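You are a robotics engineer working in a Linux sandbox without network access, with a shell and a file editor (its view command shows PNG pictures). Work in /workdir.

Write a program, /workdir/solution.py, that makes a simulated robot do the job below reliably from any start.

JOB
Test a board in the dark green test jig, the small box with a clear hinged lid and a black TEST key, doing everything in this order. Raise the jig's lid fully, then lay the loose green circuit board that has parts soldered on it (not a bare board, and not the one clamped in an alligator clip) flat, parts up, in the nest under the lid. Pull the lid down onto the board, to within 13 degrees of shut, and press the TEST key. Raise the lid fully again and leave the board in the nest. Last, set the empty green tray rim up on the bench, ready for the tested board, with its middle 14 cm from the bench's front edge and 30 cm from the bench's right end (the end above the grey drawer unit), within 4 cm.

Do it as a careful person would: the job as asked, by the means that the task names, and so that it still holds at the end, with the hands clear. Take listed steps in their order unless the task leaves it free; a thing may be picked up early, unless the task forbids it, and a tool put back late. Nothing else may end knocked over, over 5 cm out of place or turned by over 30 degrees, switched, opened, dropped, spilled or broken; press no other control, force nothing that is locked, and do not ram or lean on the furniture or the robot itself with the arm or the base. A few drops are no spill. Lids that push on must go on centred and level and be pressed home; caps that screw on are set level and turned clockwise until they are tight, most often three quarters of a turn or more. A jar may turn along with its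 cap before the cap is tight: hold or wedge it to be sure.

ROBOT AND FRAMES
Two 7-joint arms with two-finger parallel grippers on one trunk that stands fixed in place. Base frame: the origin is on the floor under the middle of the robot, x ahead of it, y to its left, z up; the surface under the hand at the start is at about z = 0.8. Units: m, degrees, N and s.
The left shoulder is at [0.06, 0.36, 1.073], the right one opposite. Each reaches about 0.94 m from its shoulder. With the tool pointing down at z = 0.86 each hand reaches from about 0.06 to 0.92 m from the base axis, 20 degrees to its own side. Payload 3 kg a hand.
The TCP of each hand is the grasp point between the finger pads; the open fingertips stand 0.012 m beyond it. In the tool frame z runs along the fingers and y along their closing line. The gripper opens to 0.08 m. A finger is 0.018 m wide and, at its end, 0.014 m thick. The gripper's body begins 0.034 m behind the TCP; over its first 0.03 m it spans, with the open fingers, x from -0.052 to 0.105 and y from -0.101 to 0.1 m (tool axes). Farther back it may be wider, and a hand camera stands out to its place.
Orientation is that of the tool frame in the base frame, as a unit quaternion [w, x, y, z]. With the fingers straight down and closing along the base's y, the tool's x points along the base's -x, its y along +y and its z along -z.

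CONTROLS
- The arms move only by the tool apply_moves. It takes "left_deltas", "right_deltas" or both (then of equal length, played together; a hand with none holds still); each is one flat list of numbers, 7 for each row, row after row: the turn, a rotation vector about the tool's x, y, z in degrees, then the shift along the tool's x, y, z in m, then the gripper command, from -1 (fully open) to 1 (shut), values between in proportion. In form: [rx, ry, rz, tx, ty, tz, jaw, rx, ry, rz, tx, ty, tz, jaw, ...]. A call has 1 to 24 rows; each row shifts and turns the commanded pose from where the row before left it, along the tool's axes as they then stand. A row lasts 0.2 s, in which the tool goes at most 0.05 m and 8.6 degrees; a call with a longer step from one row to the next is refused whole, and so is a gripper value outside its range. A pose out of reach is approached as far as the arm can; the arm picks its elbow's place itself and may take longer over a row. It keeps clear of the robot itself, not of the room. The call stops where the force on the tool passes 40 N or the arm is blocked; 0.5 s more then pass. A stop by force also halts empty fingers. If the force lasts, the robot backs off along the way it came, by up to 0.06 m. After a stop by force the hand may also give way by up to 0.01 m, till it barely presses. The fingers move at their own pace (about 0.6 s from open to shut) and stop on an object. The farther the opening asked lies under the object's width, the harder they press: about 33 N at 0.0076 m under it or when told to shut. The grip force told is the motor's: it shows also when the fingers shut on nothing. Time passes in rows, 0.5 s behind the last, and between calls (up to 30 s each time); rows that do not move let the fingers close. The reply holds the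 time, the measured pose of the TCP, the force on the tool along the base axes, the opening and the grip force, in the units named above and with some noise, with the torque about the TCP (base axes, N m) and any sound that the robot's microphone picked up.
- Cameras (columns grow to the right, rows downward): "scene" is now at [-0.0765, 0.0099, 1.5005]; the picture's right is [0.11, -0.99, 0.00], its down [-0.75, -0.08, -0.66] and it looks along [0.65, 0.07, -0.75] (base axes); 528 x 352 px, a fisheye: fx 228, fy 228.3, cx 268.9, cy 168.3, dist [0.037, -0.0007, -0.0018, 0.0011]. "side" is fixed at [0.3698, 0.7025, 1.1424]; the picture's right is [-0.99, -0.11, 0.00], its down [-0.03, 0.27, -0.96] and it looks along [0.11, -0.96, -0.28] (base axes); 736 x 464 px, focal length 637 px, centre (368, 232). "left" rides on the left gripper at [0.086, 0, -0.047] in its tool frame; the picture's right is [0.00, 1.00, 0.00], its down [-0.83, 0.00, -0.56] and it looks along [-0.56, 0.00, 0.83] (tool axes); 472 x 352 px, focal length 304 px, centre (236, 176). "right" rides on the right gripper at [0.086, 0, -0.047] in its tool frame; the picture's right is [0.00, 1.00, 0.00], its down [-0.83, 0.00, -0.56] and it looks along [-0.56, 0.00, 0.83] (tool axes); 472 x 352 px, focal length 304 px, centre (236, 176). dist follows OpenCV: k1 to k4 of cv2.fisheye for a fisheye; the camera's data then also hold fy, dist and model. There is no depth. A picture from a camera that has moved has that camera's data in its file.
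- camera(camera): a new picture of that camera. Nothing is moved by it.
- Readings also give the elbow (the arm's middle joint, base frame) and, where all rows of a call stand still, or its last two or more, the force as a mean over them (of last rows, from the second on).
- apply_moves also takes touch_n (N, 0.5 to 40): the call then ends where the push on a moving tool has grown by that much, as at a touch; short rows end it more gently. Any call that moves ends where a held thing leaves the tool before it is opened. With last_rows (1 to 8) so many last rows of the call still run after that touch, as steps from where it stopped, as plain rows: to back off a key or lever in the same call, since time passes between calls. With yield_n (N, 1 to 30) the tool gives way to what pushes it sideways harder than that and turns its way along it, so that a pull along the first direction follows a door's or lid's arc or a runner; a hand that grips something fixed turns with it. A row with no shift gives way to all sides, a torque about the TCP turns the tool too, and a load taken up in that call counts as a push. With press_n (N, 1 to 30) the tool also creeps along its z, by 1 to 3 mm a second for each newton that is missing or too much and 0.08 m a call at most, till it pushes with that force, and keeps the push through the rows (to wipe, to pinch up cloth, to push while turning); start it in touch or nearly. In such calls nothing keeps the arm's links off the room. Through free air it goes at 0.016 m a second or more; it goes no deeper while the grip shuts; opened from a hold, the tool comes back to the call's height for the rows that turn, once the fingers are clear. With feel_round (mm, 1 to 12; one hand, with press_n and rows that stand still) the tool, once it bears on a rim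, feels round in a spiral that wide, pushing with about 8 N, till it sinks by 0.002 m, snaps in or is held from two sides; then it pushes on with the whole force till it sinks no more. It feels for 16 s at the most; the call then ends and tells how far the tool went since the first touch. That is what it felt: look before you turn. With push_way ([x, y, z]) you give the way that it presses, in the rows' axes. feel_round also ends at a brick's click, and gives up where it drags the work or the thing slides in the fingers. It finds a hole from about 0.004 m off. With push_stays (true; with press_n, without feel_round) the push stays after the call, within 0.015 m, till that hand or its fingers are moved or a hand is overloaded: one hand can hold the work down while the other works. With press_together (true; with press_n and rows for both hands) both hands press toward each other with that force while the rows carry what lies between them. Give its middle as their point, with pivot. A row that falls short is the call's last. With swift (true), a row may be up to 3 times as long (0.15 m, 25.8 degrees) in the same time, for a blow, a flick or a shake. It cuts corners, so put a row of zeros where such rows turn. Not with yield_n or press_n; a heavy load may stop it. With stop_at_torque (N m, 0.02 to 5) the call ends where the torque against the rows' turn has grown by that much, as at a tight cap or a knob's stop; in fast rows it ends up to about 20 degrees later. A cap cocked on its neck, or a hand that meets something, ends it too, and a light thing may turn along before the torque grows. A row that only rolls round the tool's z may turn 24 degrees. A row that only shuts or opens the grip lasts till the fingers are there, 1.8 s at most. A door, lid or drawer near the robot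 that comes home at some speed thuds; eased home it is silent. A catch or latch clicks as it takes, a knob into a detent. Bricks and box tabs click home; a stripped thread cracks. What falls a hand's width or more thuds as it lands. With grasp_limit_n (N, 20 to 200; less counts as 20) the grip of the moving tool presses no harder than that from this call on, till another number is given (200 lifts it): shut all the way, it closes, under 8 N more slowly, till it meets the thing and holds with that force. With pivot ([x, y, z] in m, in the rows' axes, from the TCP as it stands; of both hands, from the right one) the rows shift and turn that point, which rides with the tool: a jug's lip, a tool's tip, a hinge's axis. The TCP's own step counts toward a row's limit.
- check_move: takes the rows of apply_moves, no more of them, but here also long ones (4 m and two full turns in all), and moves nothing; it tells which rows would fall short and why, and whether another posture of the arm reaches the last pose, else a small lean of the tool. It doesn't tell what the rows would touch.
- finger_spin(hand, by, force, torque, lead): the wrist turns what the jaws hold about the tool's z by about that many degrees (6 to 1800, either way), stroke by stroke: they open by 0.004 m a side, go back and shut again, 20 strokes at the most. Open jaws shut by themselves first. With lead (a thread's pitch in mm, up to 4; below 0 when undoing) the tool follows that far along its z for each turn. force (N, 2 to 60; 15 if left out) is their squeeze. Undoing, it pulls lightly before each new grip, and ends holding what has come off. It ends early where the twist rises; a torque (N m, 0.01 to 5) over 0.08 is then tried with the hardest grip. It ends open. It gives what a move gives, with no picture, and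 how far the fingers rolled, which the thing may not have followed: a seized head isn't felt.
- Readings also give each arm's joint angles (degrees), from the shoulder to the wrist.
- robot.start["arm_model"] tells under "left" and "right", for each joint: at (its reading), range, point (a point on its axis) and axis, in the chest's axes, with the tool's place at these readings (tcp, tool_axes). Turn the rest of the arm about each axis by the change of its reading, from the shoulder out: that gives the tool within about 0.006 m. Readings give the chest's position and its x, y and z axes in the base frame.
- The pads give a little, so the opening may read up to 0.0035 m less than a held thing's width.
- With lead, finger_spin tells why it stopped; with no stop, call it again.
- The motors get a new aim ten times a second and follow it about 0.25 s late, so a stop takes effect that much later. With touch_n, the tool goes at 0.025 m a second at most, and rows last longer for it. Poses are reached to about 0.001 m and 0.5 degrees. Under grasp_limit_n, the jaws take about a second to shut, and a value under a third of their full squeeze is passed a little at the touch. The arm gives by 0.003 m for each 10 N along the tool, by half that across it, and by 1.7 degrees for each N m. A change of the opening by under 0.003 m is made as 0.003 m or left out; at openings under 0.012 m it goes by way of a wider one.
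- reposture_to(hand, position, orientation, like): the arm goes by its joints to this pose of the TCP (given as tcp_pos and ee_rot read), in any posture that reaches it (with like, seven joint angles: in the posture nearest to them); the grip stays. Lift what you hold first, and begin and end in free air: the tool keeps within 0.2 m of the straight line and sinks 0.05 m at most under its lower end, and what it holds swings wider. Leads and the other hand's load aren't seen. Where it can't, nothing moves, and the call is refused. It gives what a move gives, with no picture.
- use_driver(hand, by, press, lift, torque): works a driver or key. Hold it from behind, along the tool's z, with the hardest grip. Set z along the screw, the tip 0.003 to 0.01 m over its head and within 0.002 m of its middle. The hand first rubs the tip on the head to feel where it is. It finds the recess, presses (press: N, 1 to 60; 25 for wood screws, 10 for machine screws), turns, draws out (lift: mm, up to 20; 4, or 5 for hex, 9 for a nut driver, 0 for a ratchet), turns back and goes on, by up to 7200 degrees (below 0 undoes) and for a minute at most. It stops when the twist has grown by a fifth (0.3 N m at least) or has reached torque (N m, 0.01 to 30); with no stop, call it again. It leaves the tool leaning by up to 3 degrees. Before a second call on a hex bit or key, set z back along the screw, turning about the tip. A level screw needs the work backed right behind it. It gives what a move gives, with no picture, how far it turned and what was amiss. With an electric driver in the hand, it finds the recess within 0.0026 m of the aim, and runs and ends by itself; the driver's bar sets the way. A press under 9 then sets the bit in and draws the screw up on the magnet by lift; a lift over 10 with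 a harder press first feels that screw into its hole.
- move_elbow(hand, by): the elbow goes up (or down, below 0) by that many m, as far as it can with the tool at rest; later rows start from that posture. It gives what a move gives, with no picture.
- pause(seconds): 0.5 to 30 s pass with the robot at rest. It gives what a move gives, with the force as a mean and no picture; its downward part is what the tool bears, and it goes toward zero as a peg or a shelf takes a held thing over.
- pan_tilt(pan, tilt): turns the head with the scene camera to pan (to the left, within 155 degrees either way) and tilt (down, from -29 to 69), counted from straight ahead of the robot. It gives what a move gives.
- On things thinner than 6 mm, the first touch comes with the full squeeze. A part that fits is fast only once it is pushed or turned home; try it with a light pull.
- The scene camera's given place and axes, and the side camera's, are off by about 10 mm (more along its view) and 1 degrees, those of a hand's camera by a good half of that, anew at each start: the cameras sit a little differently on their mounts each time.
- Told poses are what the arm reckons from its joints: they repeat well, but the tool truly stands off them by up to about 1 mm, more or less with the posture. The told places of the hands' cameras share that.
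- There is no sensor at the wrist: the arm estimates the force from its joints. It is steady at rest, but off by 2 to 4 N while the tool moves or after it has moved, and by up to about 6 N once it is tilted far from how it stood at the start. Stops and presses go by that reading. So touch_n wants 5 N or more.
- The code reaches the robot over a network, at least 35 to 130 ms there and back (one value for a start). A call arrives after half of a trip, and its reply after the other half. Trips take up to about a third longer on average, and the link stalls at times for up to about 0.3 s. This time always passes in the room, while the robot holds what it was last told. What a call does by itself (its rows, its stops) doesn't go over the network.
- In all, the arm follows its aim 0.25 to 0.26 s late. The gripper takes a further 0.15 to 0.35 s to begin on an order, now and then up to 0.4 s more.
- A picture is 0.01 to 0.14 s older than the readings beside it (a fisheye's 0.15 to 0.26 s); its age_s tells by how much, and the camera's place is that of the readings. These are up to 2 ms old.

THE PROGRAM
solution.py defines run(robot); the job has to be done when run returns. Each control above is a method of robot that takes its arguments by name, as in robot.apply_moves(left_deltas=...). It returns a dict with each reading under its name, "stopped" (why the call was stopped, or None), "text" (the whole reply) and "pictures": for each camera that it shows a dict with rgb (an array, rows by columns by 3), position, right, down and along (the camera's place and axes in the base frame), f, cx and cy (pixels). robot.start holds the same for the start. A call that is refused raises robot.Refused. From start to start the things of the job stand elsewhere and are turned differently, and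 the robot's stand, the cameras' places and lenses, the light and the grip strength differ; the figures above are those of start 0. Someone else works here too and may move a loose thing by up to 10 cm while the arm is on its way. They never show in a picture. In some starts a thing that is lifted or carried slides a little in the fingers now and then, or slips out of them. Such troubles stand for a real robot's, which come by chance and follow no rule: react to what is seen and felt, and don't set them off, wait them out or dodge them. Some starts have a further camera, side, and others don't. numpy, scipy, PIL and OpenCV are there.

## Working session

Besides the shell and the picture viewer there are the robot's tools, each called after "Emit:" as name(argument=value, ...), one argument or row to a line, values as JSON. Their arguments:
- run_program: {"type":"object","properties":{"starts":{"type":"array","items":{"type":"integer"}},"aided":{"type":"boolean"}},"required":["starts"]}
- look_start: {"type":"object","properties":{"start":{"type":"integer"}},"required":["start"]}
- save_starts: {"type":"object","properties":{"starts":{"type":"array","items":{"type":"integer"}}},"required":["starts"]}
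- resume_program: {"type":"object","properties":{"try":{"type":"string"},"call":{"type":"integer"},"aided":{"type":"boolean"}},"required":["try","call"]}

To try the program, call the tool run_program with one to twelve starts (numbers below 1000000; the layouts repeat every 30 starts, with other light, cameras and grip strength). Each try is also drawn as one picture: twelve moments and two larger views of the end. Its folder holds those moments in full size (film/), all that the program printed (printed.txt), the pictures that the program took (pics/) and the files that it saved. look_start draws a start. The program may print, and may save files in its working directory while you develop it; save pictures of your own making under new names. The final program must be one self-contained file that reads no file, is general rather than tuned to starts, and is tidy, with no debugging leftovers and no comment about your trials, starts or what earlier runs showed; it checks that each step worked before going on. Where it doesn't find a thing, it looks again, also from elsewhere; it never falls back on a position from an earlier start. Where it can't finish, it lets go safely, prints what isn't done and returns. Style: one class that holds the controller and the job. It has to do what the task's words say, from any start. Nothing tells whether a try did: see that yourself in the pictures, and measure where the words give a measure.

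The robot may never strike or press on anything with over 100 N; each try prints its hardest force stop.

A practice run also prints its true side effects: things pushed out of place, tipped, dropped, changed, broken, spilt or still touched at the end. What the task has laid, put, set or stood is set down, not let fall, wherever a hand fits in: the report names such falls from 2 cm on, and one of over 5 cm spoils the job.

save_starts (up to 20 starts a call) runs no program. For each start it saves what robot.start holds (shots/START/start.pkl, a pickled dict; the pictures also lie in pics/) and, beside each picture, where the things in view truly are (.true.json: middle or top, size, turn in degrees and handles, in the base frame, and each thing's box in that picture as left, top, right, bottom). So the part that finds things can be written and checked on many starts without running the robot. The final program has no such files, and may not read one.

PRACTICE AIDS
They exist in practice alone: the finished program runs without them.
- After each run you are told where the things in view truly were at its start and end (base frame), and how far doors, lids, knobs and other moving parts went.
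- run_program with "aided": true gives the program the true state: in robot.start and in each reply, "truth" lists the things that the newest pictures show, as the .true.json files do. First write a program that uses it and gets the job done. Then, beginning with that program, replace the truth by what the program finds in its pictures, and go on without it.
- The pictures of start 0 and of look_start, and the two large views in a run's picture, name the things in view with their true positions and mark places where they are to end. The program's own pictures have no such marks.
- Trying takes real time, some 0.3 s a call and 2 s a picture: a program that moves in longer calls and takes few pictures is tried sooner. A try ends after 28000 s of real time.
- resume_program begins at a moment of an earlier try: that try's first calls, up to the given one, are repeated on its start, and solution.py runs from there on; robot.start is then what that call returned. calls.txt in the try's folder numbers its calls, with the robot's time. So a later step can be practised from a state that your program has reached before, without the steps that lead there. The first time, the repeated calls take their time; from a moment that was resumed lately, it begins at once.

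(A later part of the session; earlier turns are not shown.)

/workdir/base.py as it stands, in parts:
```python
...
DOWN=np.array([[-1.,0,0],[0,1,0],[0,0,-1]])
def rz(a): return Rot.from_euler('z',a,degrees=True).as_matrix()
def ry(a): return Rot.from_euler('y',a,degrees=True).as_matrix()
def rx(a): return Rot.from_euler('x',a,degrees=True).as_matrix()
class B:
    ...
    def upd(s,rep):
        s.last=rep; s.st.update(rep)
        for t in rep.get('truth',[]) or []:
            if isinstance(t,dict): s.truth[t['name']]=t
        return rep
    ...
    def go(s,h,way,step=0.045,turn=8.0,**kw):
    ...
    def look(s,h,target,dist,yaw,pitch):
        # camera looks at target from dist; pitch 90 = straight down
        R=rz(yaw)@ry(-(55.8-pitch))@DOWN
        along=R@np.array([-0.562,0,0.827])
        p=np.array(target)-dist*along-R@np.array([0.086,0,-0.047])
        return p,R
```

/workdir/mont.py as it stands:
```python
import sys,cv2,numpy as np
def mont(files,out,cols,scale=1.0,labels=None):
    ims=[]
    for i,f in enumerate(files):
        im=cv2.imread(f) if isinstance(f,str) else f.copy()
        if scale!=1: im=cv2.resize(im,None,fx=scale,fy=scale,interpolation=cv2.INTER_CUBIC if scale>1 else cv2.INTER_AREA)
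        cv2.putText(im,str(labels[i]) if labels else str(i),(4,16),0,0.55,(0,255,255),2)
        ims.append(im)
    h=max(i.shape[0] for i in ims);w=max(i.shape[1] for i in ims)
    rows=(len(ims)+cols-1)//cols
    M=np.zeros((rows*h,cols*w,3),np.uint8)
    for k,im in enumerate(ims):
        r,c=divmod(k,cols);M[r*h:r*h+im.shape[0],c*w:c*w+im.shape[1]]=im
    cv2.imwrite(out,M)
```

View /workdir/v/a.png

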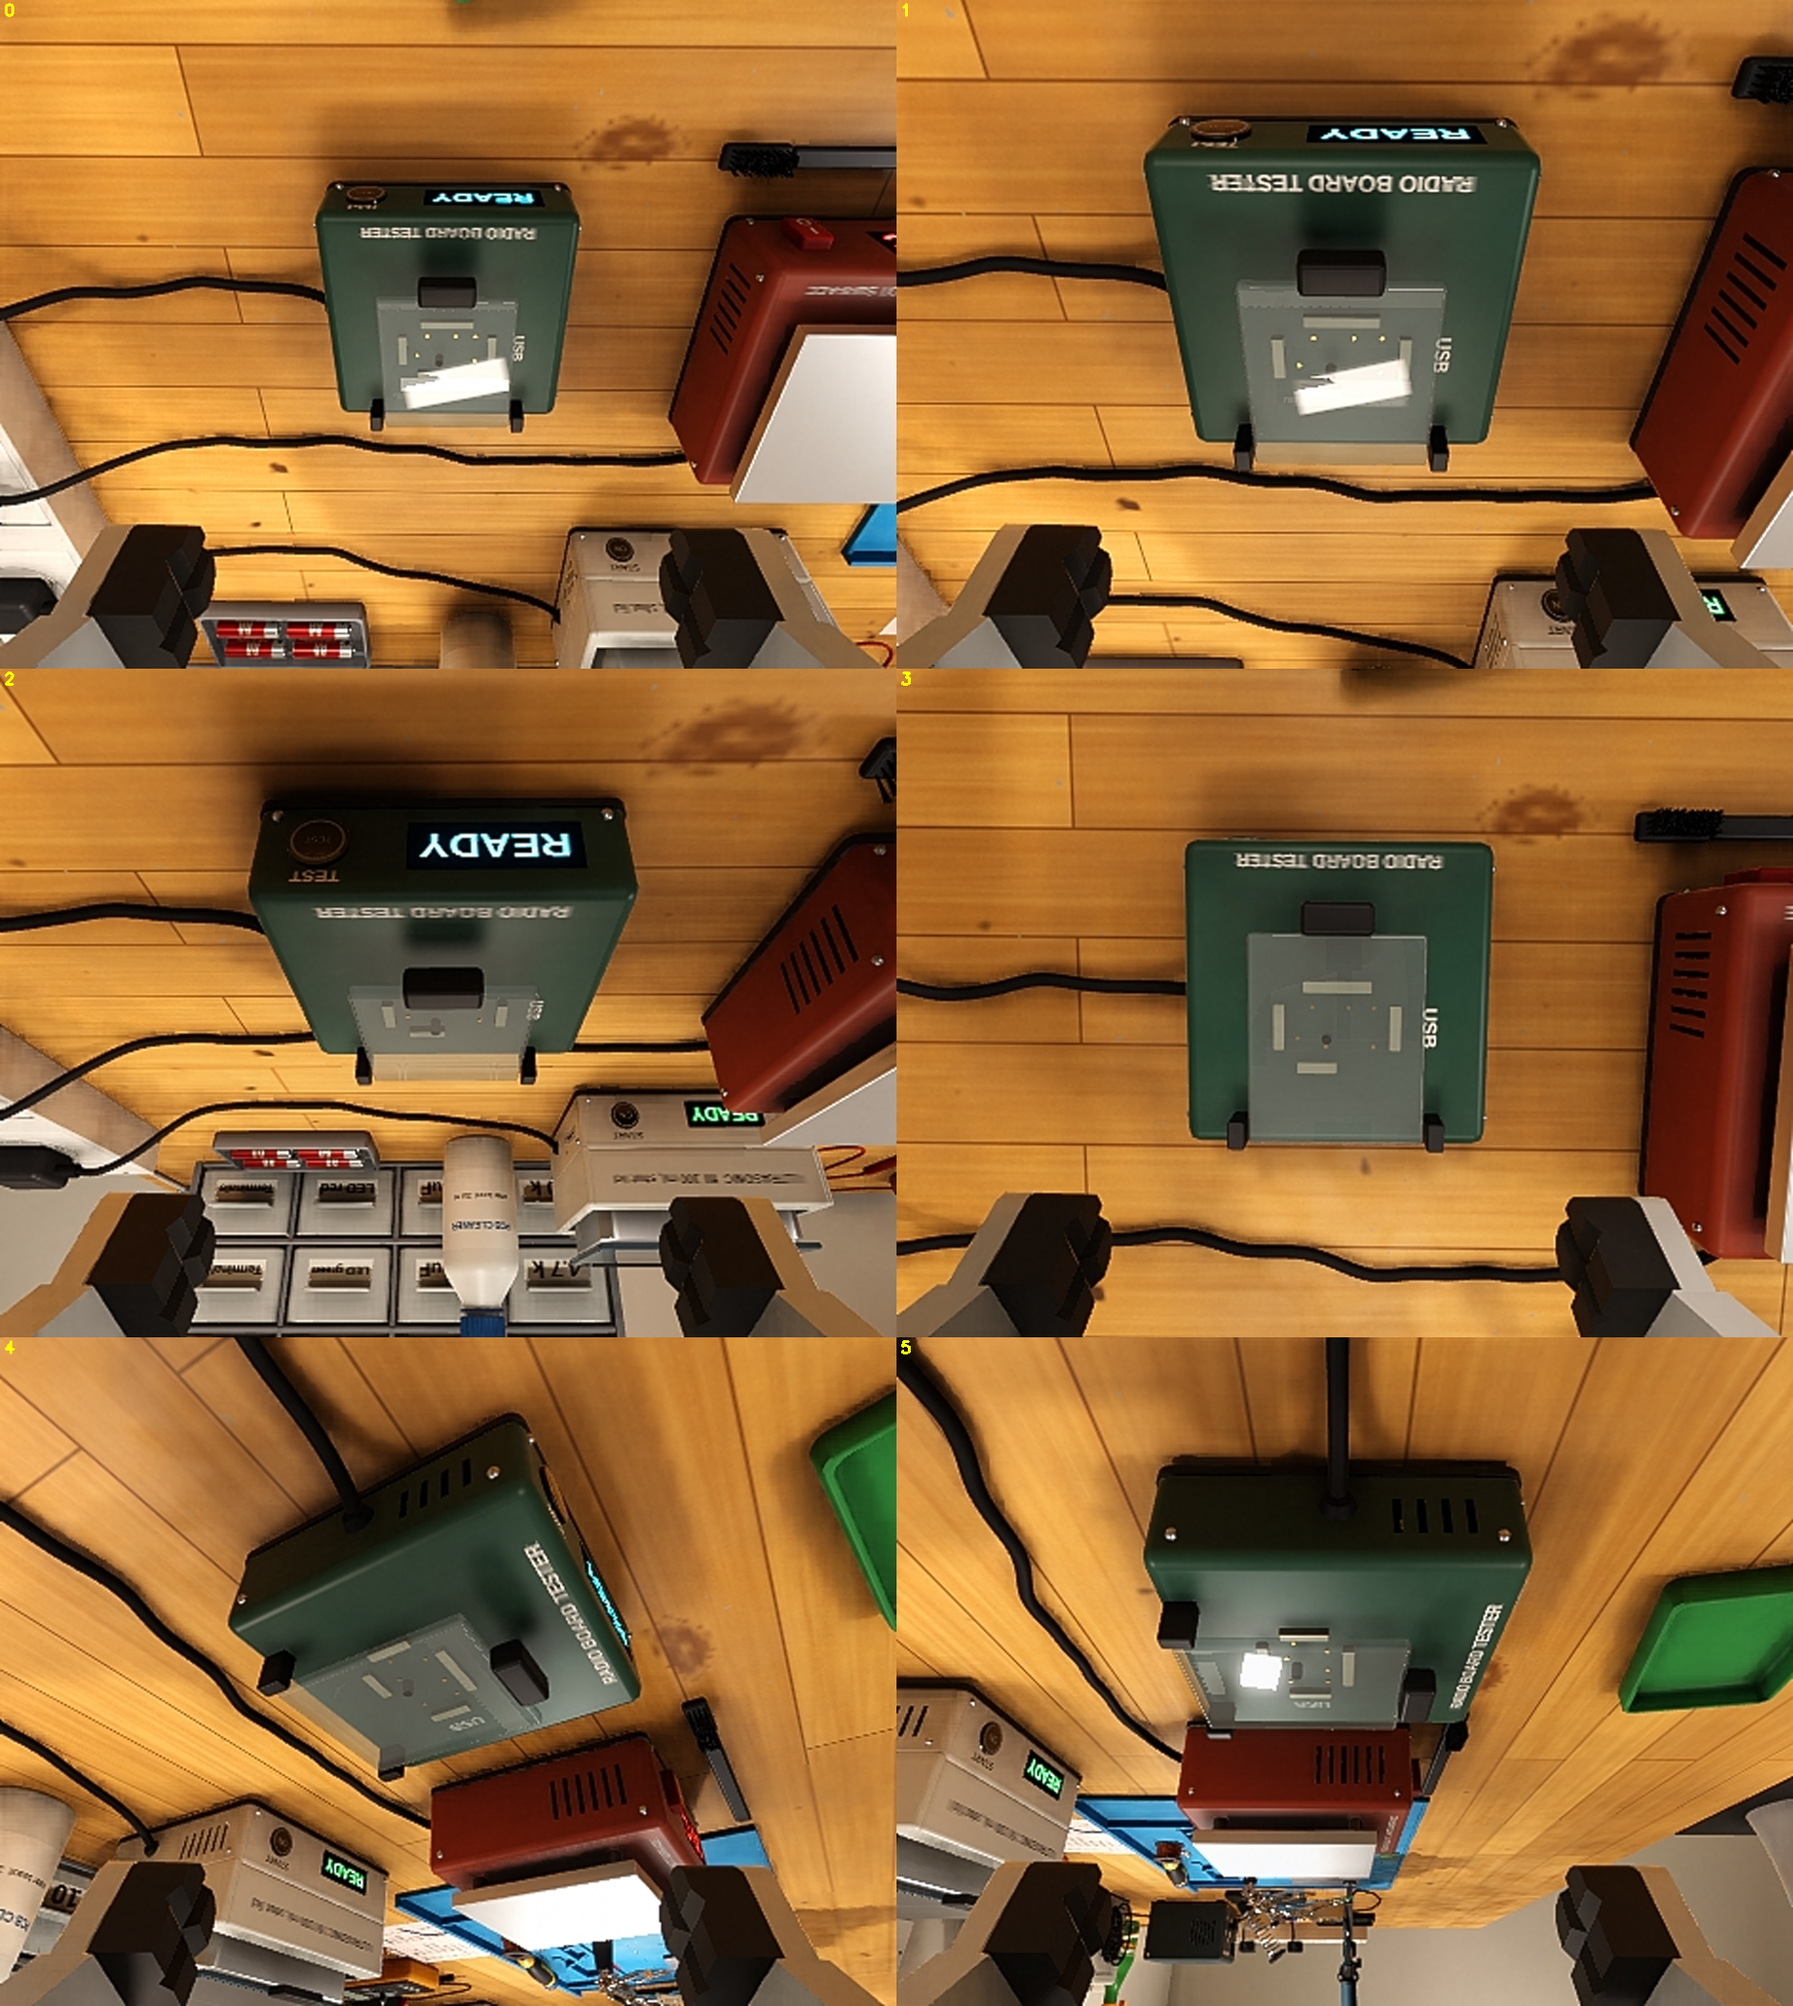

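View /workdir/v/b.png

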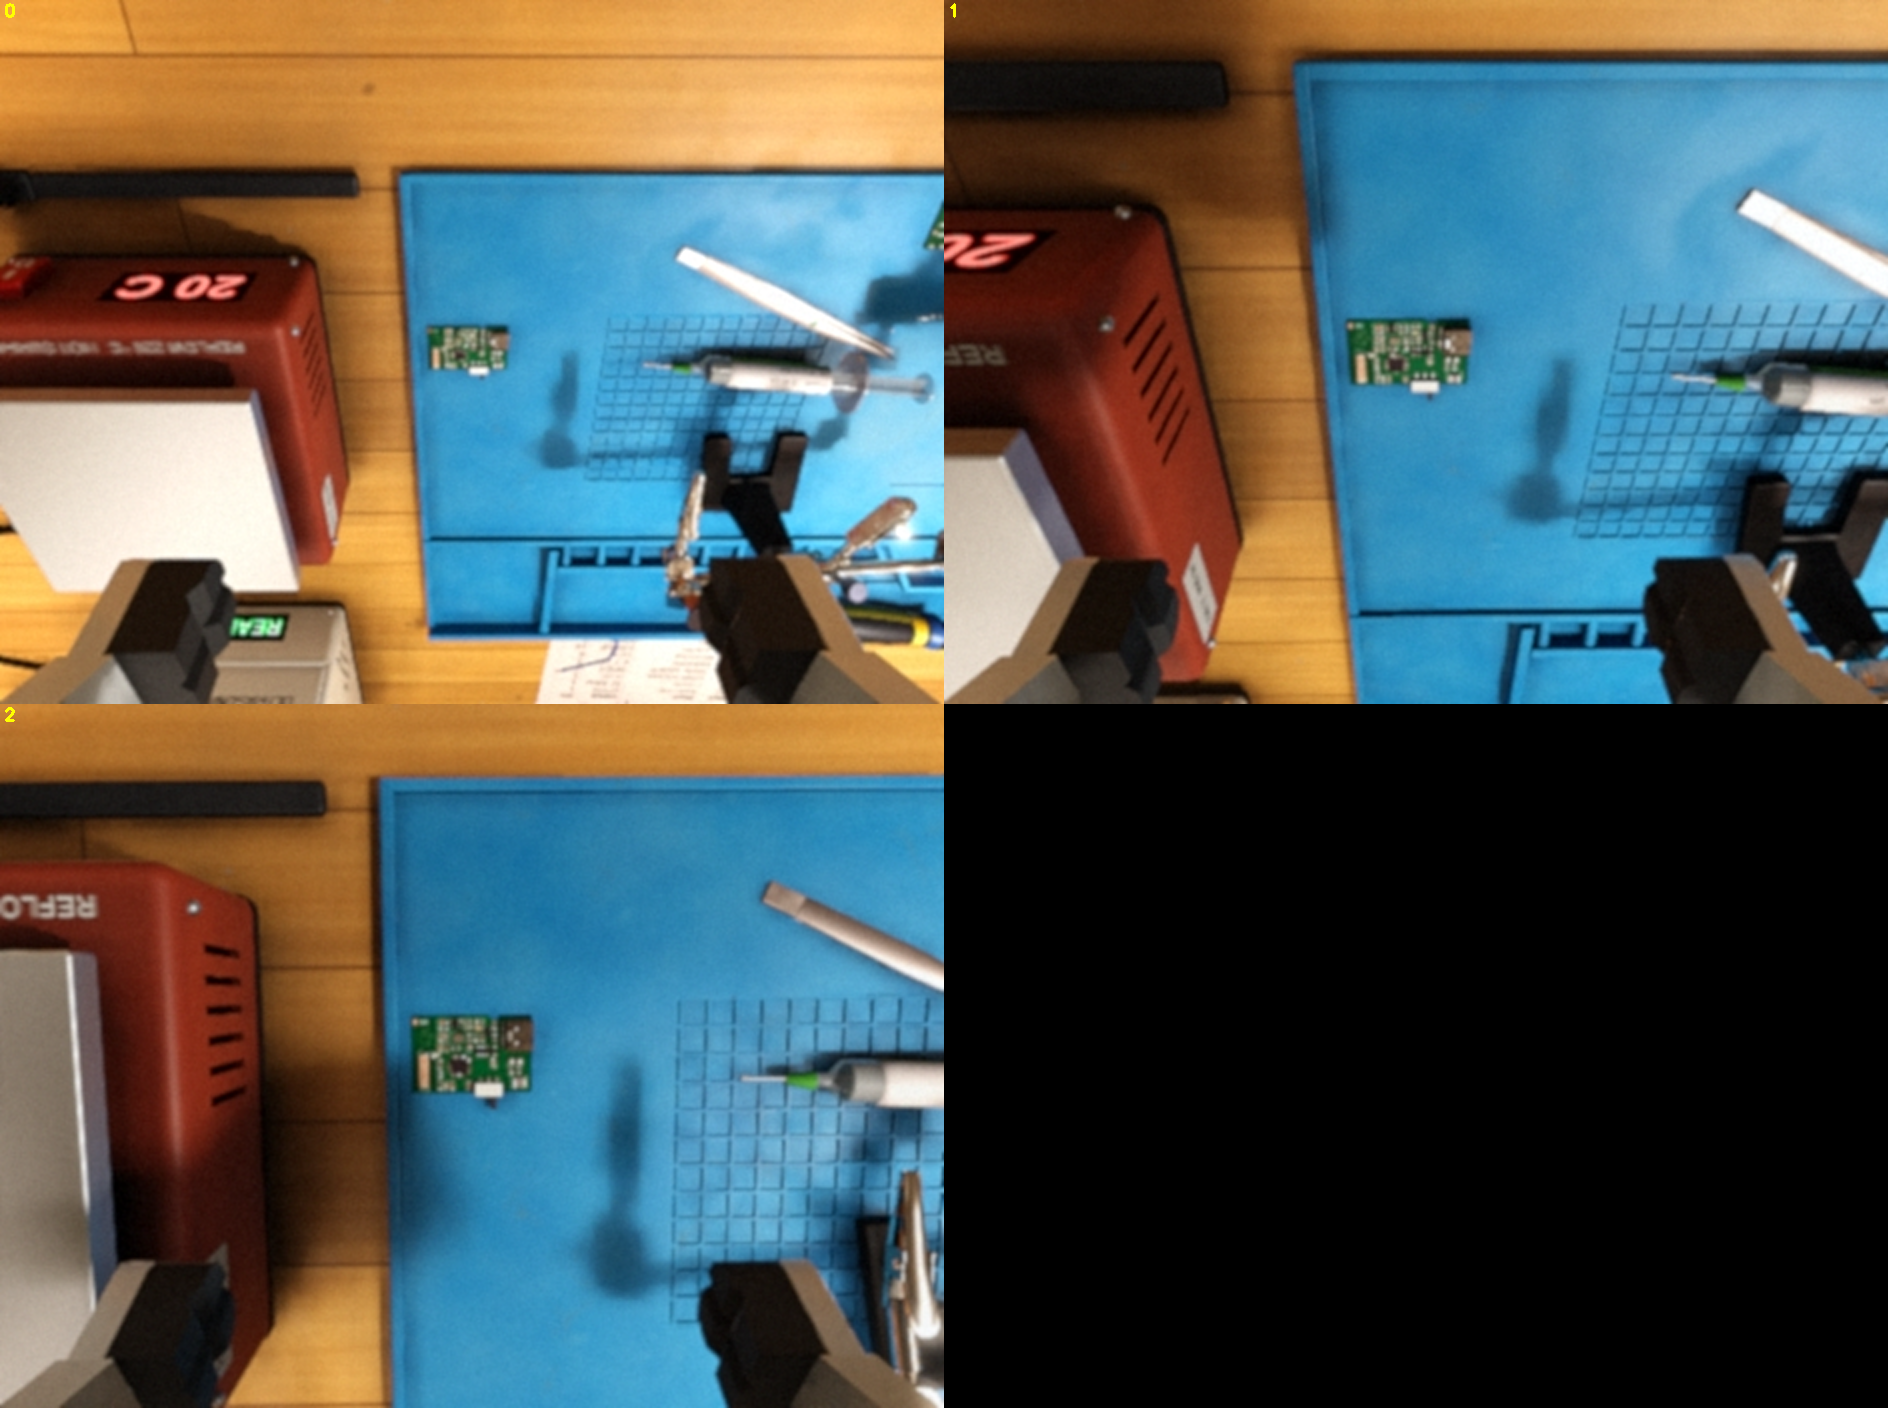

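```bash
cd /workdir; cat base.py > solution.py; cat >> solution.py <<'EOF'
def run(robot):
    b=B(robot)
    # view the right hand with the left camera
    P=np.array([0.42,-0.12,0.93])
    b.go('right',[(P,DOWN)])
    p,R=b.look('left',P+[0,0,0.03],0.36,-90,15)
    print(p)
    b.go('left',[((0.45,0.25,1.1),DOWN),(p,R)])
    robot.camera(camera='left'); robot.camera(camera='side')
    b.go('right',[(P,DOWN,1),(P,DOWN,1),(P,DOWN,1),(P,DOWN,1)])
    robot.camera(camera='left'); robot.camera(camera='right')
    b.go('right',[(P,rz(90)@DOWN,0)])
    robot.camera(camera='left'); robot.camera(camera='right')
    b.go('right',[(P,rz(-90)@DOWN,-1)])
    robot.camera(camera='left')
    b.go('right',[(P+[0,0.08,0.02],rx(45)@rz(-90)@DOWN,-0.5)])
    robot.camera(camera='left')
EOF
```

```text
(no output)
```

Emit:
run_program(
  starts=[1],
  aided=true,
)

```text
start 1: the program ran to its end; ended at 20 s after 14 calls; force stops 0; side effects: none; picture: runs/004_start1/film.png
truly, at the start (base frame, m): test jig lid middle [0.695, -0.11, 0.851], turned to -0.0 degrees (shut 0.0, open 100.0); finished circuit board middle [0.69, 0.2, 0.805], turned -90.0 degrees; test jig nest top [0.696, -0.11, 0.841], turned -90.0 degrees; test key middle [0.63, -0.145, 0.822], slid to -0.0 (shut 0.0, open 0.002); green pass tray middle [0.483, -0.049, 0.807], turned -53.0 degrees; workbench middle [0.8, 0.4, 0.4], turned -90.0 degrees; hot plate switch middle [0.642, 0.042, 0.83], turned to -12.0 degrees (shut -12.0, open 12.0); antistatic brush middle [0.618, 0.085, 0.808], turned -90.0 degrees; reflow hot plate middle [0.71, 0.08, 0.836], turned -90.0 degrees; board test jig plug middle [0.685, -0.388, 0.838], turned 180.0 degrees; alligator clip lever middle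 [0.726, 0.288, 0.863], turned to -0.1 degrees (shut 0.0, open 22.0); alligator clip middle [0.734, 0.288, 0.86], turned to 0.0 degrees (shut 0.0, open 90.0); board test jig cord middle [0.685, -0.265, 0.818]; reflow hot plate plug middle [0.795, -0.388, 0.838], turned 180.0 degrees; tweezers middle [0.667, 0.335, 0.804], turned -90.0 degrees; tweezers arm middle [0.669, 0.334, 0.807], turned to -0.0 degrees (shut 0.0, open 2.0)
truly, at the end (base frame, m): test jig lid middle [0.695, -0.11, 0.851], turned to -0.0 degrees (shut 0.0, open 100.0); finished circuit board middle [0.69, 0.2, 0.805], turned -90.0 degrees; test jig nest top [0.696, -0.11, 0.841], turned -90.0 degrees; test key middle [0.63, -0.145, 0.822], slid to -0.0 (shut 0.0, open 0.002); green pass tray middle [0.483, -0.049, 0.807], turned -53.0 degrees; workbench middle [0.8, 0.4, 0.4], turned -90.0 degrees; hot plate switch middle [0.642, 0.042, 0.83], turned to -12.0 degrees (shut -12.0, open 12.0); antistatic brush middle [0.618, 0.085, 0.808], turned -90.0 degrees; board test jig middle [0.685, -0.11, 0.827], turned -90.0 degrees; reflow hot plate middle [0.71, 0.08, 0.836], turned -90.0 degrees; board test jig cord middle [0.685, -0.265, 0.818]; alligator clip lever middle [0.726, 0.288, 0.863], turned to -0.1 degrees (shut 0.0, open 22.0); alligator clip middle [0.734, 0.288, 0.86], turned to 0.0 degrees (shut 0.0, open 90.0); reflow hot plate cord middle [0.8, -0.147, 0.81]; helping hands bar middle [0.756, 0.348, 0.867], turned to 0.0 degrees (shut 0.0, open 35.0)
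truly, parts that move: test jig lid turns from 0 (shut) to 100 (open) degrees: -0 at the start, -0 to -0 on the way, -0 at the end; test key slides from 0 (shut) to 2 (open) mm: -0 at the start, -0 to -0 on the way, -0 at the end; hot plate switch turns from -12 (shut) to 12 (open) degrees: -12 at the start, -12 to -12 on the way, -12 at the end; alligator clip lever turns from 0 (shut) to 22 (open) degrees: -0.1 at the start, -0.1 to -0.1 on the way, -0.1 at the end; alligator clip turns from 0 (shut) to 90 (open) degrees: 0 at the start, 0 to 0 on the way, 0 at the end; tweezers arm turns from 0 (shut) to 2 (open) degrees: -0 at the start, -0 to -0 on the way, -0 at the end; helping hands bar turns from 0 (shut) to 35 (open) degrees: 0 at the start, 0 to 0 on the way, 0 at the end; top drawer unit drawer slides from 0 (shut) to 315 (open) mm: 0 at the start, 0 to 0 on the way, 0 at the end
right at [ 0.419  -0.1201  0.9304] err [-1.  -0.1  0.4] 0.2 F [0.8, -1.4, -0.3] open 0.0799 0.0 q [15.3, -6.4, 18.8, 149.4, 3.2, 36.8, 31.5]
[0.42       0.13187928 1.07378792]
left at [0.4197 0.1321 1.0733] err [-0.3  0.2 -0.5] 0.18 F [1.4, 0.6, 0.4] open 0.0799 0.1 q [59.4, -34.2, -36.1, 154.4, 27.8, 38.9, -84.6]
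right at [ 0.4195 -0.1201  0.9298] err [-0.5 -0.1 -0.2] 0.0 F [0.6, -0.1, 0.2] open 0.0 33.9 q [15.3, -6.3, 18.8, 149.3, 3.4, 36.7, 31.3]
right at [ 0.4198 -0.12    0.9296] err [-0.2  0.  -0.4] 0.26 F [0.4, -0.8, -0.8] open 0.04 0.0 q [21.2, -5.9, 12.7, 149.1, 2.2, 37.0, -57.9]
right at [ 0.4197 -0.12    0.9301] err [-0.3  0.   0.1] 0.0 F [1.2, -0.7, 0.3] open 0.0799 0.1 q [-0.4, -7.2, 34.8, 149.3, 6.9, 36.8, 118.7]
right at [ 0.42   -0.04    0.9505] err [ 0.  -0.   0.5] 0.59 F [2.1, -2.7, -0.4] open 0.0601 0.0 q [11.9, -4.0, 24.0, 147.6, 83.8, 36.2, 54.5]
```

```bash
cd /workdir; cat > m.py <<'EOF'
import sys,glob
from mont import *
# m.py run pattern cols scale [start end]
d=glob.glob(f'runs/{sys.argv[1]}*')[0]
f=[x for x in sorted(glob.glob(f'{d}/pics/*{sys.argv[2]}.png')) ]
if len(sys.argv)>5: f=f[int(sys.argv[5]):int(sys.argv[6]) if len(sys.argv)>6 else None]
print([x.split('/')[-1] for x in f])
mont(f,'v/a.png',int(sys.argv[3]),float(sys.argv[4]),labels=[x.split('/')[-1] for x in f])
EOF
python3 m.py 004 t 3 1.3 2
```

```text
['004_left.png', '007_left.png', '008_right.png', '011_left.png', '012_right.png', '015_left.png', '017_left.png']
```

View /workdir/v/a.png

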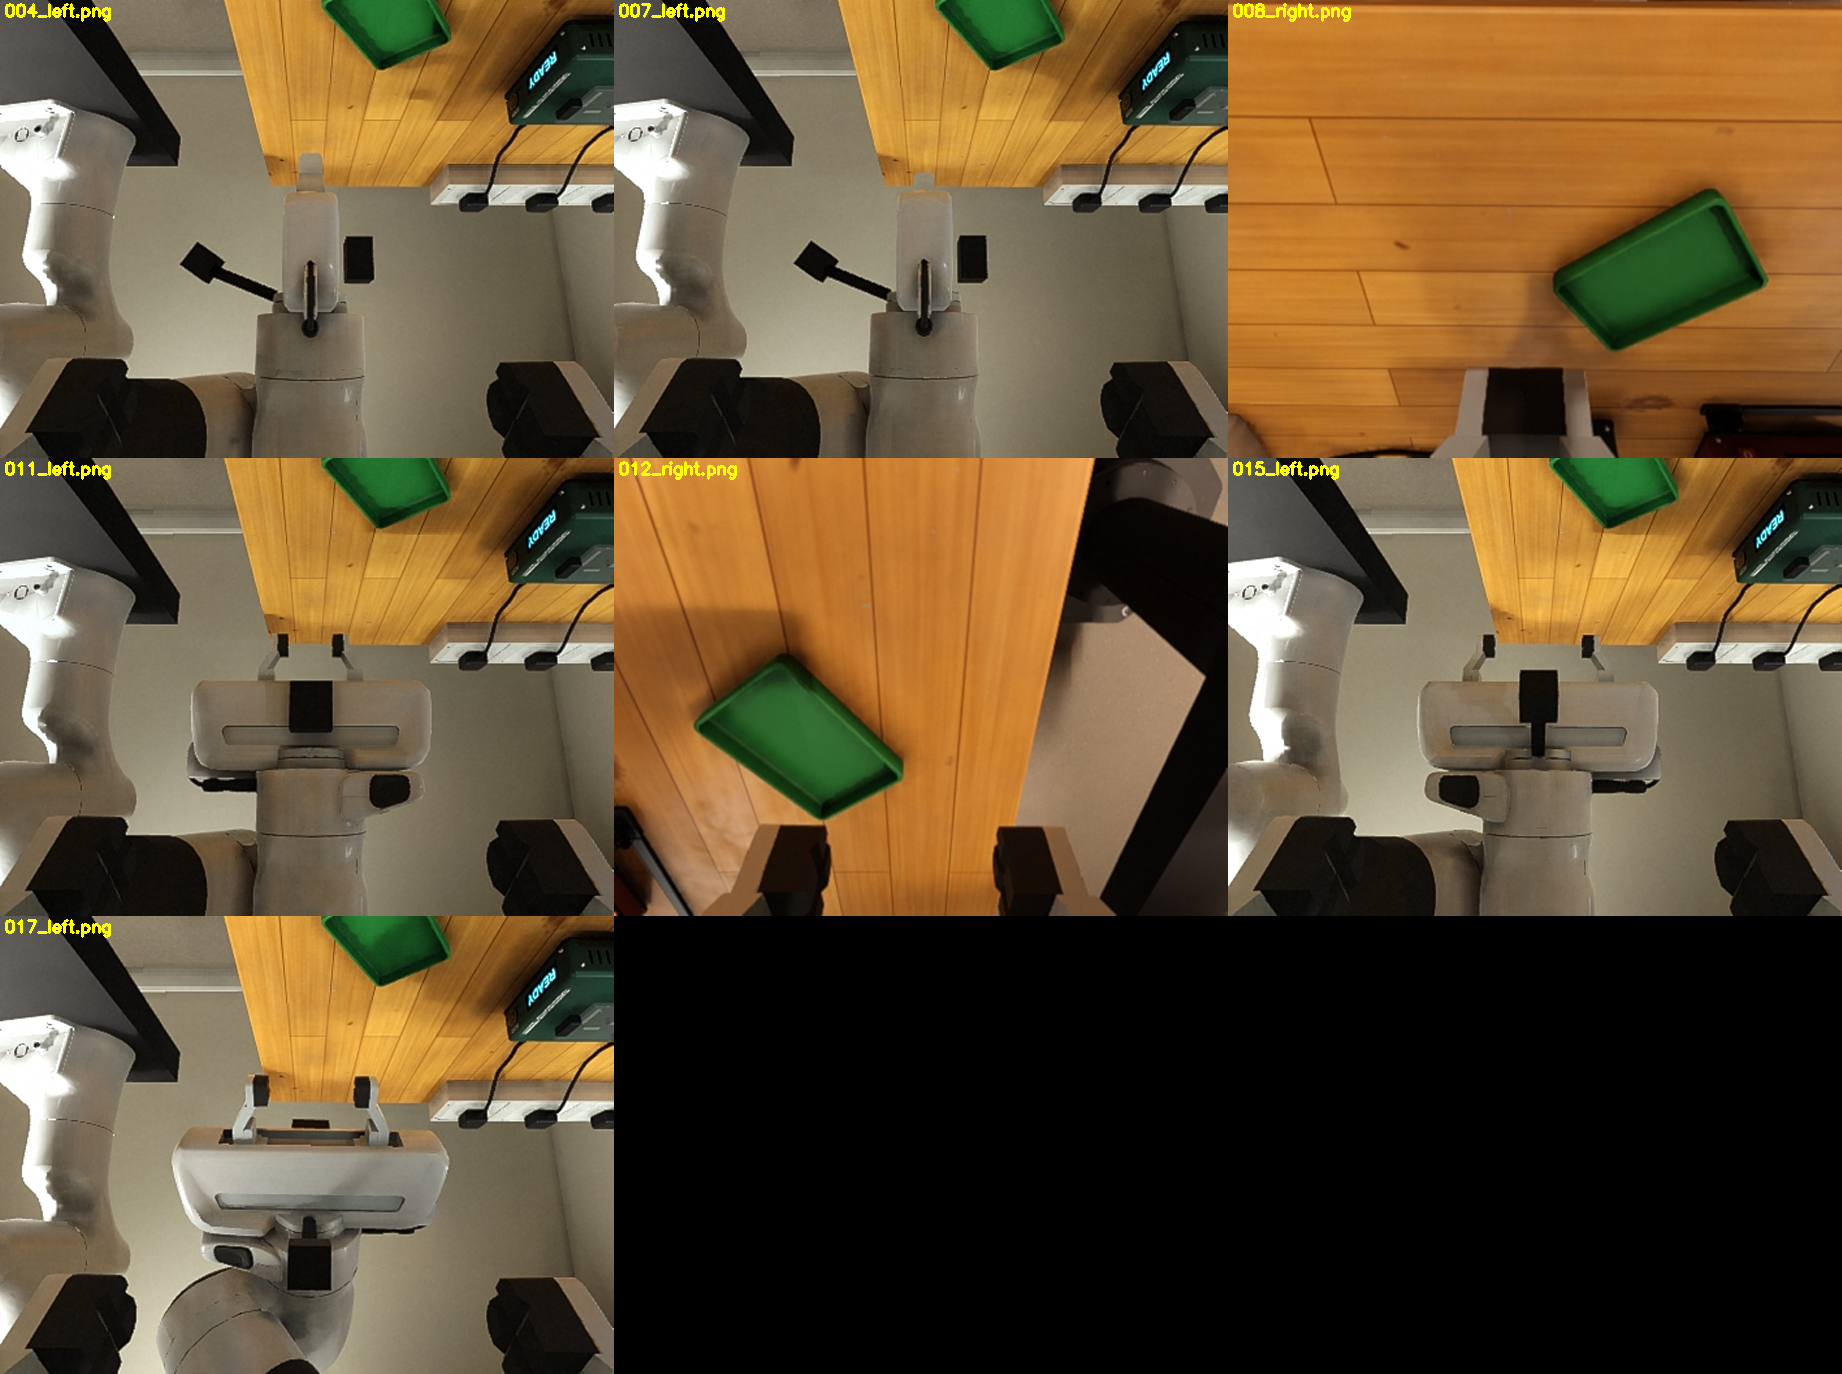

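```bash
cd /workdir; cat base.py > solution.py; cat >> solution.py <<'EOF'
def jaw(w): return 1-2*w/0.08
def run(robot):
    b=B(robot)
    piv=np.array(b.truth['test jig lid']['pivot'])
    def lid():
        rep=b.upd(robot.camera(camera='right')); print('   lid',b.truth['test jig lid']['now'],b.truth['test jig lid']['pivot'])
    R=ry(-25)@DOWN
    grip=np.array([-0.004,0,0.008])
    def at(a): return piv+ry(a)@np.array([-0.075,0,0.003])-R@grip
    b.go('right',[(at(0)+[-0.01,0,0.04],R,jaw(0.04))])
    lid()
    b.go('right',[(at(0),R)],step=0.01)
    b.go('right',[(at(0),R,jaw(0.021))]*4)
    lid()
    for a0 in (0,20,40):
        b.go('right',[(at(a),R) for a in range(a0+5,a0+21,5)])
        lid()
    b.go('right',[(at(60),R,jaw(0.04))]*4)
    b.upd(robot.pause(seconds=2))
    lid()
    b.go('right',[(at(60),R,jaw(0.021))]*4)
    for a0 in (60,80):
        b.go('right',[(at(a),R) for a in range(a0+5,a0+21,5)])
        lid()
    b.go('right',[(at(100),R,jaw(0.04))]*4)
    b.go('right',[(at(100)+[-0.02,0,0.04],R,-1)])
    lid()
    N=np.array(b.truth['test jig nest']['top'])
    for yaw,pitch,d in [(0,56,0.2),(0,56,0.15),(0,70,0.17),(0,41,0.14),(-30,45,0.16)]:
        p,R=b.look('right',N,d,yaw,pitch)
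        print(p)
        b.go('right',[(p,R)])
        lid()
EOF
```

```text
(no output)
```

Emit:
run_program(
  starts=[2],
  aided=true,
)

```text
start 2: the program ran to its end; ended at 29 s after 32 calls; force stops 0; side effects: none; picture: runs/005_start2/film.png
truly, at the start (base frame, m): test jig lid middle [0.645, -0.06, 0.851], turned to -0.0 degrees (shut 0.0, open 100.0); finished circuit board middle [0.64, 0.25, 0.805], turned -90.0 degrees; test jig nest top [0.646, -0.06, 0.841], turned -90.0 degrees; test key middle [0.58, -0.095, 0.822], slid to -0.0 (shut 0.0, open 0.002); green pass tray middle [0.47, 0.017, 0.807], turned 178.0 degrees; workbench middle [0.75, 0.45, 0.4], turned -90.0 degrees; reflow hot plate middle [0.66, 0.13, 0.836], turned -90.0 degrees; hot plate switch middle [0.592, 0.092, 0.83], turned to -12.0 degrees (shut -12.0, open 12.0); alligator clip lever middle [0.676, 0.338, 0.863], turned to -0.1 degrees (shut 0.0, open 22.0); alligator clip middle [0.684, 0.338, 0.86], turned to 0.0 degrees (shut 0.0, open 90.0); antistatic brush middle [0.568, 0.135, 0.808], turned -90.0 degrees; helping hands bar middle [0.706, 0.398, 0.867], turned to 0.0 degrees (shut 0.0, open 35.0); cleaner lid middle [0.894, 0.1, 0.899], turned to -0.0 degrees (shut 0.0, open 105.0); cleaner start key middle [0.825, 0.055, 0.822], slid to -0.0 (shut 0.0, open 0.002); cleaner tank middle [0.89, 0.1, 0.87], turned -90.0 degrees; solder paste syringe middle [0.65, 0.372, 0.815], turned -90.0 degrees
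truly, at the end (base frame, m): test jig lid middle [0.645, -0.06, 0.851], turned to -0.0 degrees (shut 0.0, open 100.0); finished circuit board middle [0.64, 0.25, 0.805], turned -90.0 degrees; test jig nest top [0.647, -0.06, 0.841], turned -90.0 degrees; test key middle [0.58, -0.095, 0.822], slid to -0.0 (shut 0.0, open 0.002); green pass tray middle [0.47, 0.017, 0.807], turned 178.0 degrees; workbench middle [0.75, 0.45, 0.4], turned -90.0 degrees; board test jig middle [0.636, -0.06, 0.827], turned -90.0 degrees; reflow hot plate cord middle [0.75, -0.097, 0.81]; hot plate switch middle [0.592, 0.092, 0.83], turned to -12.0 degrees (shut -12.0, open 12.0); board test jig cord middle [0.635, -0.214, 0.818]; reflow hot plate middle [0.66, 0.13, 0.836], turned -90.0 degrees; antistatic brush middle [0.568, 0.135, 0.808], turned -90.0 degrees; cleaner start key middle [0.825, 0.055, 0.822], slid to -0.0 (shut 0.0, open 0.002); alligator clip lever middle [0.676, 0.338, 0.863], turned to -0.1 degrees (shut 0.0, open 22.0); alligator clip middle [0.684, 0.338, 0.86], turned to 0.0 degrees (shut 0.0, open 90.0); ultrasonic cleaner cord middle [0.873, -0.144, 0.812]
truly, parts that move: test jig lid turns from 0 (shut) to 100 (open) degrees: -0 at the start, -0 to 58 on the way, -0 at the end; test key slides from 0 (shut) to 2 (open) mm: -0 at the start, -0 to -0 on the way, -0 at the end; hot plate switch turns from -12 (shut) to 12 (open) degrees: -12 at the start, -12 to -12 on the way, -12 at the end; alligator clip lever turns from 0 (shut) to 22 (open) degrees: -0.1 at the start, -0.1 to -0.1 on the way, -0.1 at the end; alligator clip turns from 0 (shut) to 90 (open) degrees: 0 at the start, 0 to 0 on the way, 0 at the end; helping hands bar turns from 0 (shut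) to 35 (open) degrees: 0 at the start, 0 to 0 on the way, 0 at the end; cleaner lid turns from 0 (shut) to 105 (open) degrees: -0 at the start, -0 to -0 on the way, -0 at the end; cleaner start key slides from 0 (shut) to 2 (open) mm: -0 at the start, -0 to -0 on the way, -0 at the end
.7] open 0.024 15.3 q [18.0, 23.5, 9.0, 122.5, -51.5, 17.9, 72.6]
   lid 17.4 [0.682, -0.06, 0.851]
right at [ 0.6196 -0.0599  0.9075] err [0.1 0.1 0.4] 0.24 F [2.7, 0.6, -3.3] open 0.024 16.2 q [16.0, 22.2, 11.2, 120.8, -46.9, 20.4, 67.3]
   lid 39.1 [0.682, -0.059, 0.851]
right at [ 0.6395 -0.06    0.9233] err [-0.6  0.   0.3] 0.24 F [1.3, 0.8, 0.0] open 0.024 15.6 q [14.5, 22.8, 12.6, 117.5, -43.4, 22.8, 63.2]
   lid 58.0 [0.683, -0.06, 0.851]
right at [ 0.6405 -0.0595  0.9233] err [0.4 0.5 0.3] 0.18 F [2.2, 0.7, 0.5] open 0.04 0.1 q [14.5, 22.9, 12.6, 117.3, -43.3, 22.8, 63.1]
   lid -0.0 [0.683, -0.06, 0.851]
right at [ 0.6401 -0.0602  0.9228] err [ 0.  -0.2 -0.2] 0.42 F [1.9, 0.8, -0.8] open 0.0208 0.1 q [14.2, 22.9, 12.8, 117.6, -42.9, 22.3, 62.9]
right at [ 0.6645 -0.0597  0.9305] err [-0.4  0.3 -0.4] 0.35 F [0.7, 0.0, -1.6] open 0.0208 0.1 q [13.2, 25.1, 13.6, 113.0, -40.8, 24.5, 58.8]
   lid -0.0 [0.683, -0.06, 0.851]
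right at [ 0.691  -0.0603  0.9299] err [ 0.  -0.3  0. ] 0.18 F [0.8, 0.8, -1.1] open 0.0208 0.0 q [12.7, 28.5, 13.6, 107.7, -39.4, 26.2, 56.5]
   lid -0.0 [0.683, -0.06, 0.851]
right at [ 0.6909 -0.0604  0.9301] err [-0.1 -0.4  0.2] 0.18 F [0.9, 0.7, -1.2] open 0.04 0.1 q [12.8, 28.5, 13.6, 107.8, -39.4, 26.2, 56.5]
right at [ 0.671  -0.0597  0.9701] err [0.  0.3 0.2] 0.18 F [1.9, -0.5, 0.9] open 0.0799 0.0 q [11.7, 22.0, 15.8, 111.6, -36.1, 28.6, 54.6]
   lid -0.0 [0.683, -0.06, 0.851]
[ 0.62101345 -0.06        0.95949143]
right at [ 0.6212 -0.0602  0.9599] err [ 0.2 -0.2  0.4] 0.12 F [1.4, 0.9, -2.3] open 0.0799 0.0 q [4.8, 24.1, 25.7, 105.3, -12.5, 53.7, 36.0]
   lid -0.0 [0.683, -0.06, 0.851]
[ 0.64896894 -0.06        0.9180436 ]
right at [ 0.6489 -0.0596  0.9182] err [-0.1  0.4  0.2] 0.18 F [1.1, 1.3, -0.1] open 0.0799 0.1 q [6.4, 31.6, 23.5, 100.1, -15.2, 51.8, 36.1]
   lid -0.0 [0.683, -0.06, 0.851]
[ 0.66070981 -0.06        0.93407062]
right at [ 0.6607 -0.06    0.9331] err [-0.  0. -1.] 0.42 F [0.2, 1.2, -2.8] open 0.0799 0.0 q [6.2, 40.0, 24.8, 82.5, -9.2, 73.3, 30.8]
   lid -0.0 [0.683, -0.06, 0.851]
[ 0.63650759 -0.06        0.90936798]
right at [ 0.637  -0.0605  0.9101] err [ 0.5 -0.5  0.7] 0.53 F [2.4, 3.3, 1.0] open 0.0799 0.1 q [11.7, 25.3, 16.8, 113.8, -27.4, 31.3, 48.9]
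   lid -0.0 [0.683, -0.06, 0.851]
[ 0.62981984 -0.05008103  0.92407421]
right at [ 0.6297 -0.0496  0.9238] err [-0.1  0.5 -0.3] 0.48 F [2.4, 0.6, -1.2] open 0.0799 0.1 q [16.5, 25.6, 14.8, 108.0, -22.6, 43.9, 75.1]
   lid -0.0 [0.683, -0.06, 0.851]
```

```bash
cd /workdir; python3 - <<'EOF'
s=open('solution.py').read()
a=s.index("    b.go('right',[(at(60),R,jaw(0.04))]*4)"); c=s.index("    for a0 in (60,80)")
s=s[:a]+s[c:]
s=s.replace("print('   lid',b.truth['test jig lid']['now'],b.truth['test jig lid']['pivot'])","print('   lid',b.truth['test jig lid'])")
open('solution.py','w').write(s)
EOF
```

```text
(no output)
```

Emit:
run_program(
  starts=[2],
  aided=true,
)

```text
start 2: the program ran to its end; ended at 23 s after 28 calls; force stops 0; side effects: none; picture: runs/006_start2/film.png
truly, at the start (base frame, m): test jig lid middle [0.645, -0.06, 0.851], turned to -0.0 degrees (shut 0.0, open 100.0); finished circuit board middle [0.64, 0.25, 0.805], turned -90.0 degrees; test jig nest top [0.646, -0.06, 0.841], turned -90.0 degrees; test key middle [0.58, -0.095, 0.822], slid to -0.0 (shut 0.0, open 0.002); green pass tray middle [0.47, 0.017, 0.807], turned 178.0 degrees; workbench middle [0.75, 0.45, 0.4], turned -90.0 degrees; reflow hot plate middle [0.66, 0.13, 0.836], turned -90.0 degrees; hot plate switch middle [0.592, 0.092, 0.83], turned to -12.0 degrees (shut -12.0, open 12.0); alligator clip lever middle [0.676, 0.338, 0.863], turned to -0.1 degrees (shut 0.0, open 22.0); alligator clip middle [0.684, 0.338, 0.86], turned to 0.0 degrees (shut 0.0, open 90.0); antistatic brush middle [0.568, 0.135, 0.808], turned -90.0 degrees; helping hands bar middle [0.706, 0.398, 0.867], turned to 0.0 degrees (shut 0.0, open 35.0); cleaner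 lid middle [0.894, 0.1, 0.899], turned to -0.0 degrees (shut 0.0, open 105.0); cleaner start key middle [0.825, 0.055, 0.822], slid to -0.0 (shut 0.0, open 0.002); cleaner tank middle [0.89, 0.1, 0.87], turned -90.0 degrees; solder paste syringe middle [0.65, 0.372, 0.815], turned -90.0 degrees
truly, at the end (base frame, m): test jig lid middle [0.689, -0.06, 0.887], turned to 98.8 degrees (shut 0.0, open 100.0); finished circuit board middle [0.64, 0.25, 0.805], turned -90.0 degrees; test jig nest top [0.647, -0.06, 0.841], turned -90.0 degrees; test key middle [0.581, -0.095, 0.822], slid to -0.0 (shut 0.0, open 0.002); green pass tray middle [0.47, 0.017, 0.807], turned 178.0 degrees; workbench middle [0.75, 0.45, 0.4], turned -90.0 degrees; board test jig middle [0.636, -0.06, 0.827], turned -90.0 degrees; reflow hot plate cord middle [0.75, -0.097, 0.81]; hot plate switch middle [0.592, 0.092, 0.83], turned to -12.0 degrees (shut -12.0, open 12.0); board test jig cord middle [0.635, -0.214, 0.818]; reflow hot plate middle [0.66, 0.13, 0.836], turned -90.0 degrees; antistatic brush middle [0.568, 0.135, 0.808], turned -90.0 degrees; cleaner start key middle [0.825, 0.055, 0.822], slid to -0.0 (shut 0.0, open 0.002); alligator clip lever middle [0.676, 0.338, 0.863], turned to -0.1 degrees (shut 0.0, open 22.0); alligator clip middle [0.684, 0.338, 0.86], turned to 0.0 degrees (shut 0.0, open 90.0); ultrasonic cleaner cord middle [0.873, -0.144, 0.812]
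truly, parts that move: test jig lid turns from 0 (shut) to 100 (open) degrees: -0 at the start, -0 to 100 on the way, 98.8 at the end; test key slides from 0 (shut) to 2 (open) mm: -0 at the start, -0 to -0 on the way, -0 at the end; hot plate switch turns from -12 (shut) to 12 (open) degrees: -12 at the start, -12 to -12 on the way, -12 at the end; alligator clip lever turns from 0 (shut) to 22 (open) degrees: -0.1 at the start, -0.1 to -0.1 on the way, -0.1 at the end; alligator clip turns from 0 (shut) to 90 (open) degrees: 0 at the start, 0 to 0 on the way, 0 at the end; helping hands bar turns from 0 (shut) to 35 (open) degrees: 0 at the start, 0 to 0 on the way, 0 at the end; cleaner lid turns from 0 (shut) to 105 (open) degrees: -0 at the start, -0 to -0 on the way, -0 at the end; cleaner start key slides from 0 (shut) to 2 (open) mm: -0 at the start, -0 to -0 on the way, -0 at the end
t_open': [0.0, 100.0]}
right at [ 0.6917 -0.0602  0.9315] err [ 0.7 -0.2  1.6] 0.44 F [1.1, -1.0, 10.4] open 0.0397 0.0 q [12.8, 28.4, 13.4, 107.8, -39.5, 25.8, 56.6]
right at [ 0.6708 -0.0597  0.9644] err [-0.2  0.3 -5.5] 0.13 F [0.1, 1.5, -0.4] open 0.0799 0.1 q [11.8, 22.6, 15.5, 111.7, -36.4, 28.2, 54.7]
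   lid {'name': 'test jig lid', 'centre': [0.689, -0.06, 0.887], 'handles': [[0.697, -0.06, 0.923]], 'moves': 'turns', 'axis': [0.0, 1.0, 0.0], 'pivot': [0.683, -0.06, 0.851], 'now': 98.8, 'shut_open': [0.0, 100.0]}
[ 0.62101345 -0.06        0.95949143]
right at [ 0.6212 -0.06    0.9604] err [0.2 0.  0.9] 0.35 F [1.4, 0.0, -0.6] open 0.0799 0.1 q [4.6, 24.0, 25.9, 105.5, -12.3, 53.5, 35.7]
   lid {'name': 'test jig lid', 'centre': [0.689, -0.06, 0.887], 'handles': [[0.697, -0.06, 0.923]], 'moves': 'turns', 'axis': [0.0, 1.0, 0.0], 'pivot': [0.683, -0.06, 0.851], 'now': 98.8, 'shut_open': [0.0, 100.0]}
[ 0.64896894 -0.06        0.9180436 ]
right at [ 0.6488 -0.0605  0.9183] err [-0.2 -0.5  0.3] 0.45 F [-0.8, 1.9, 0.5] open 0.0799 0.1 q [6.2, 31.5, 23.5, 100.3, -14.9, 51.8, 36.3]
   lid {'name': 'test jig lid', 'centre': [0.689, -0.06, 0.887], 'handles': [[0.697, -0.06, 0.923]], 'moves': 'turns', 'axis': [0.0, 1.0, 0.0], 'pivot': [0.683, -0.06, 0.851], 'now': 98.8, 'shut_open': [0.0, 100.0]}
[ 0.66070981 -0.06        0.93407062]
right at [ 0.6605 -0.0606  0.9335] err [-0.2 -0.6 -0.6] 0.32 F [1.9, 0.1, -1.5] open 0.0799 0.0 q [6.4, 39.8, 24.5, 82.6, -9.5, 73.3, 31.5]
   lid {'name': 'test jig lid', 'centre': [0.689, -0.06, 0.887], 'handles': [[0.697, -0.06, 0.923]], 'moves': 'turns', 'axis': [0.0, 1.0, 0.0], 'pivot': [0.683, -0.06, 0.851], 'now': 98.8, 'shut_open': [0.0, 100.0]}
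[ 0.63650759 -0.06        0.90936798]
right at [ 0.6369 -0.0595  0.9094] err [0.4 0.5 0. ] 0.32 F [2.9, -2.3, 0.5] open 0.0799 0.0 q [11.3, 25.5, 17.2, 113.8, -27.1, 30.9, 48.0]
   lid {'name': 'test jig lid', 'centre': [0.689, -0.06, 0.887], 'handles': [[0.697, -0.06, 0.923]], 'moves': 'turns', 'axis': [0.0, 1.0, 0.0], 'pivot': [0.683, -0.06, 0.851], 'now': 98.8, 'shut_open': [0.0, 100.0]}
[ 0.62981984 -0.05008103  0.92407421]
right at [ 0.6298 -0.0503  0.924 ] err [-0.  -0.2 -0.1] 0.45 F [4.0, 1.1, -0.7] open 0.0799 0.0 q [16.6, 25.5, 14.7, 108.2, -23.2, 43.8, 76.5]
   lid {'name': 'test jig lid', 'centre': [0.689, -0.06, 0.887], 'handles': [[0.697, -0.06, 0.923]], 'moves': 'turns', 'axis': [0.0, 1.0, 0.0], 'pivot': [0.683, -0.06, 0.851], 'now': 98.8, 'shut_open': [0.0, 100.0]}
```

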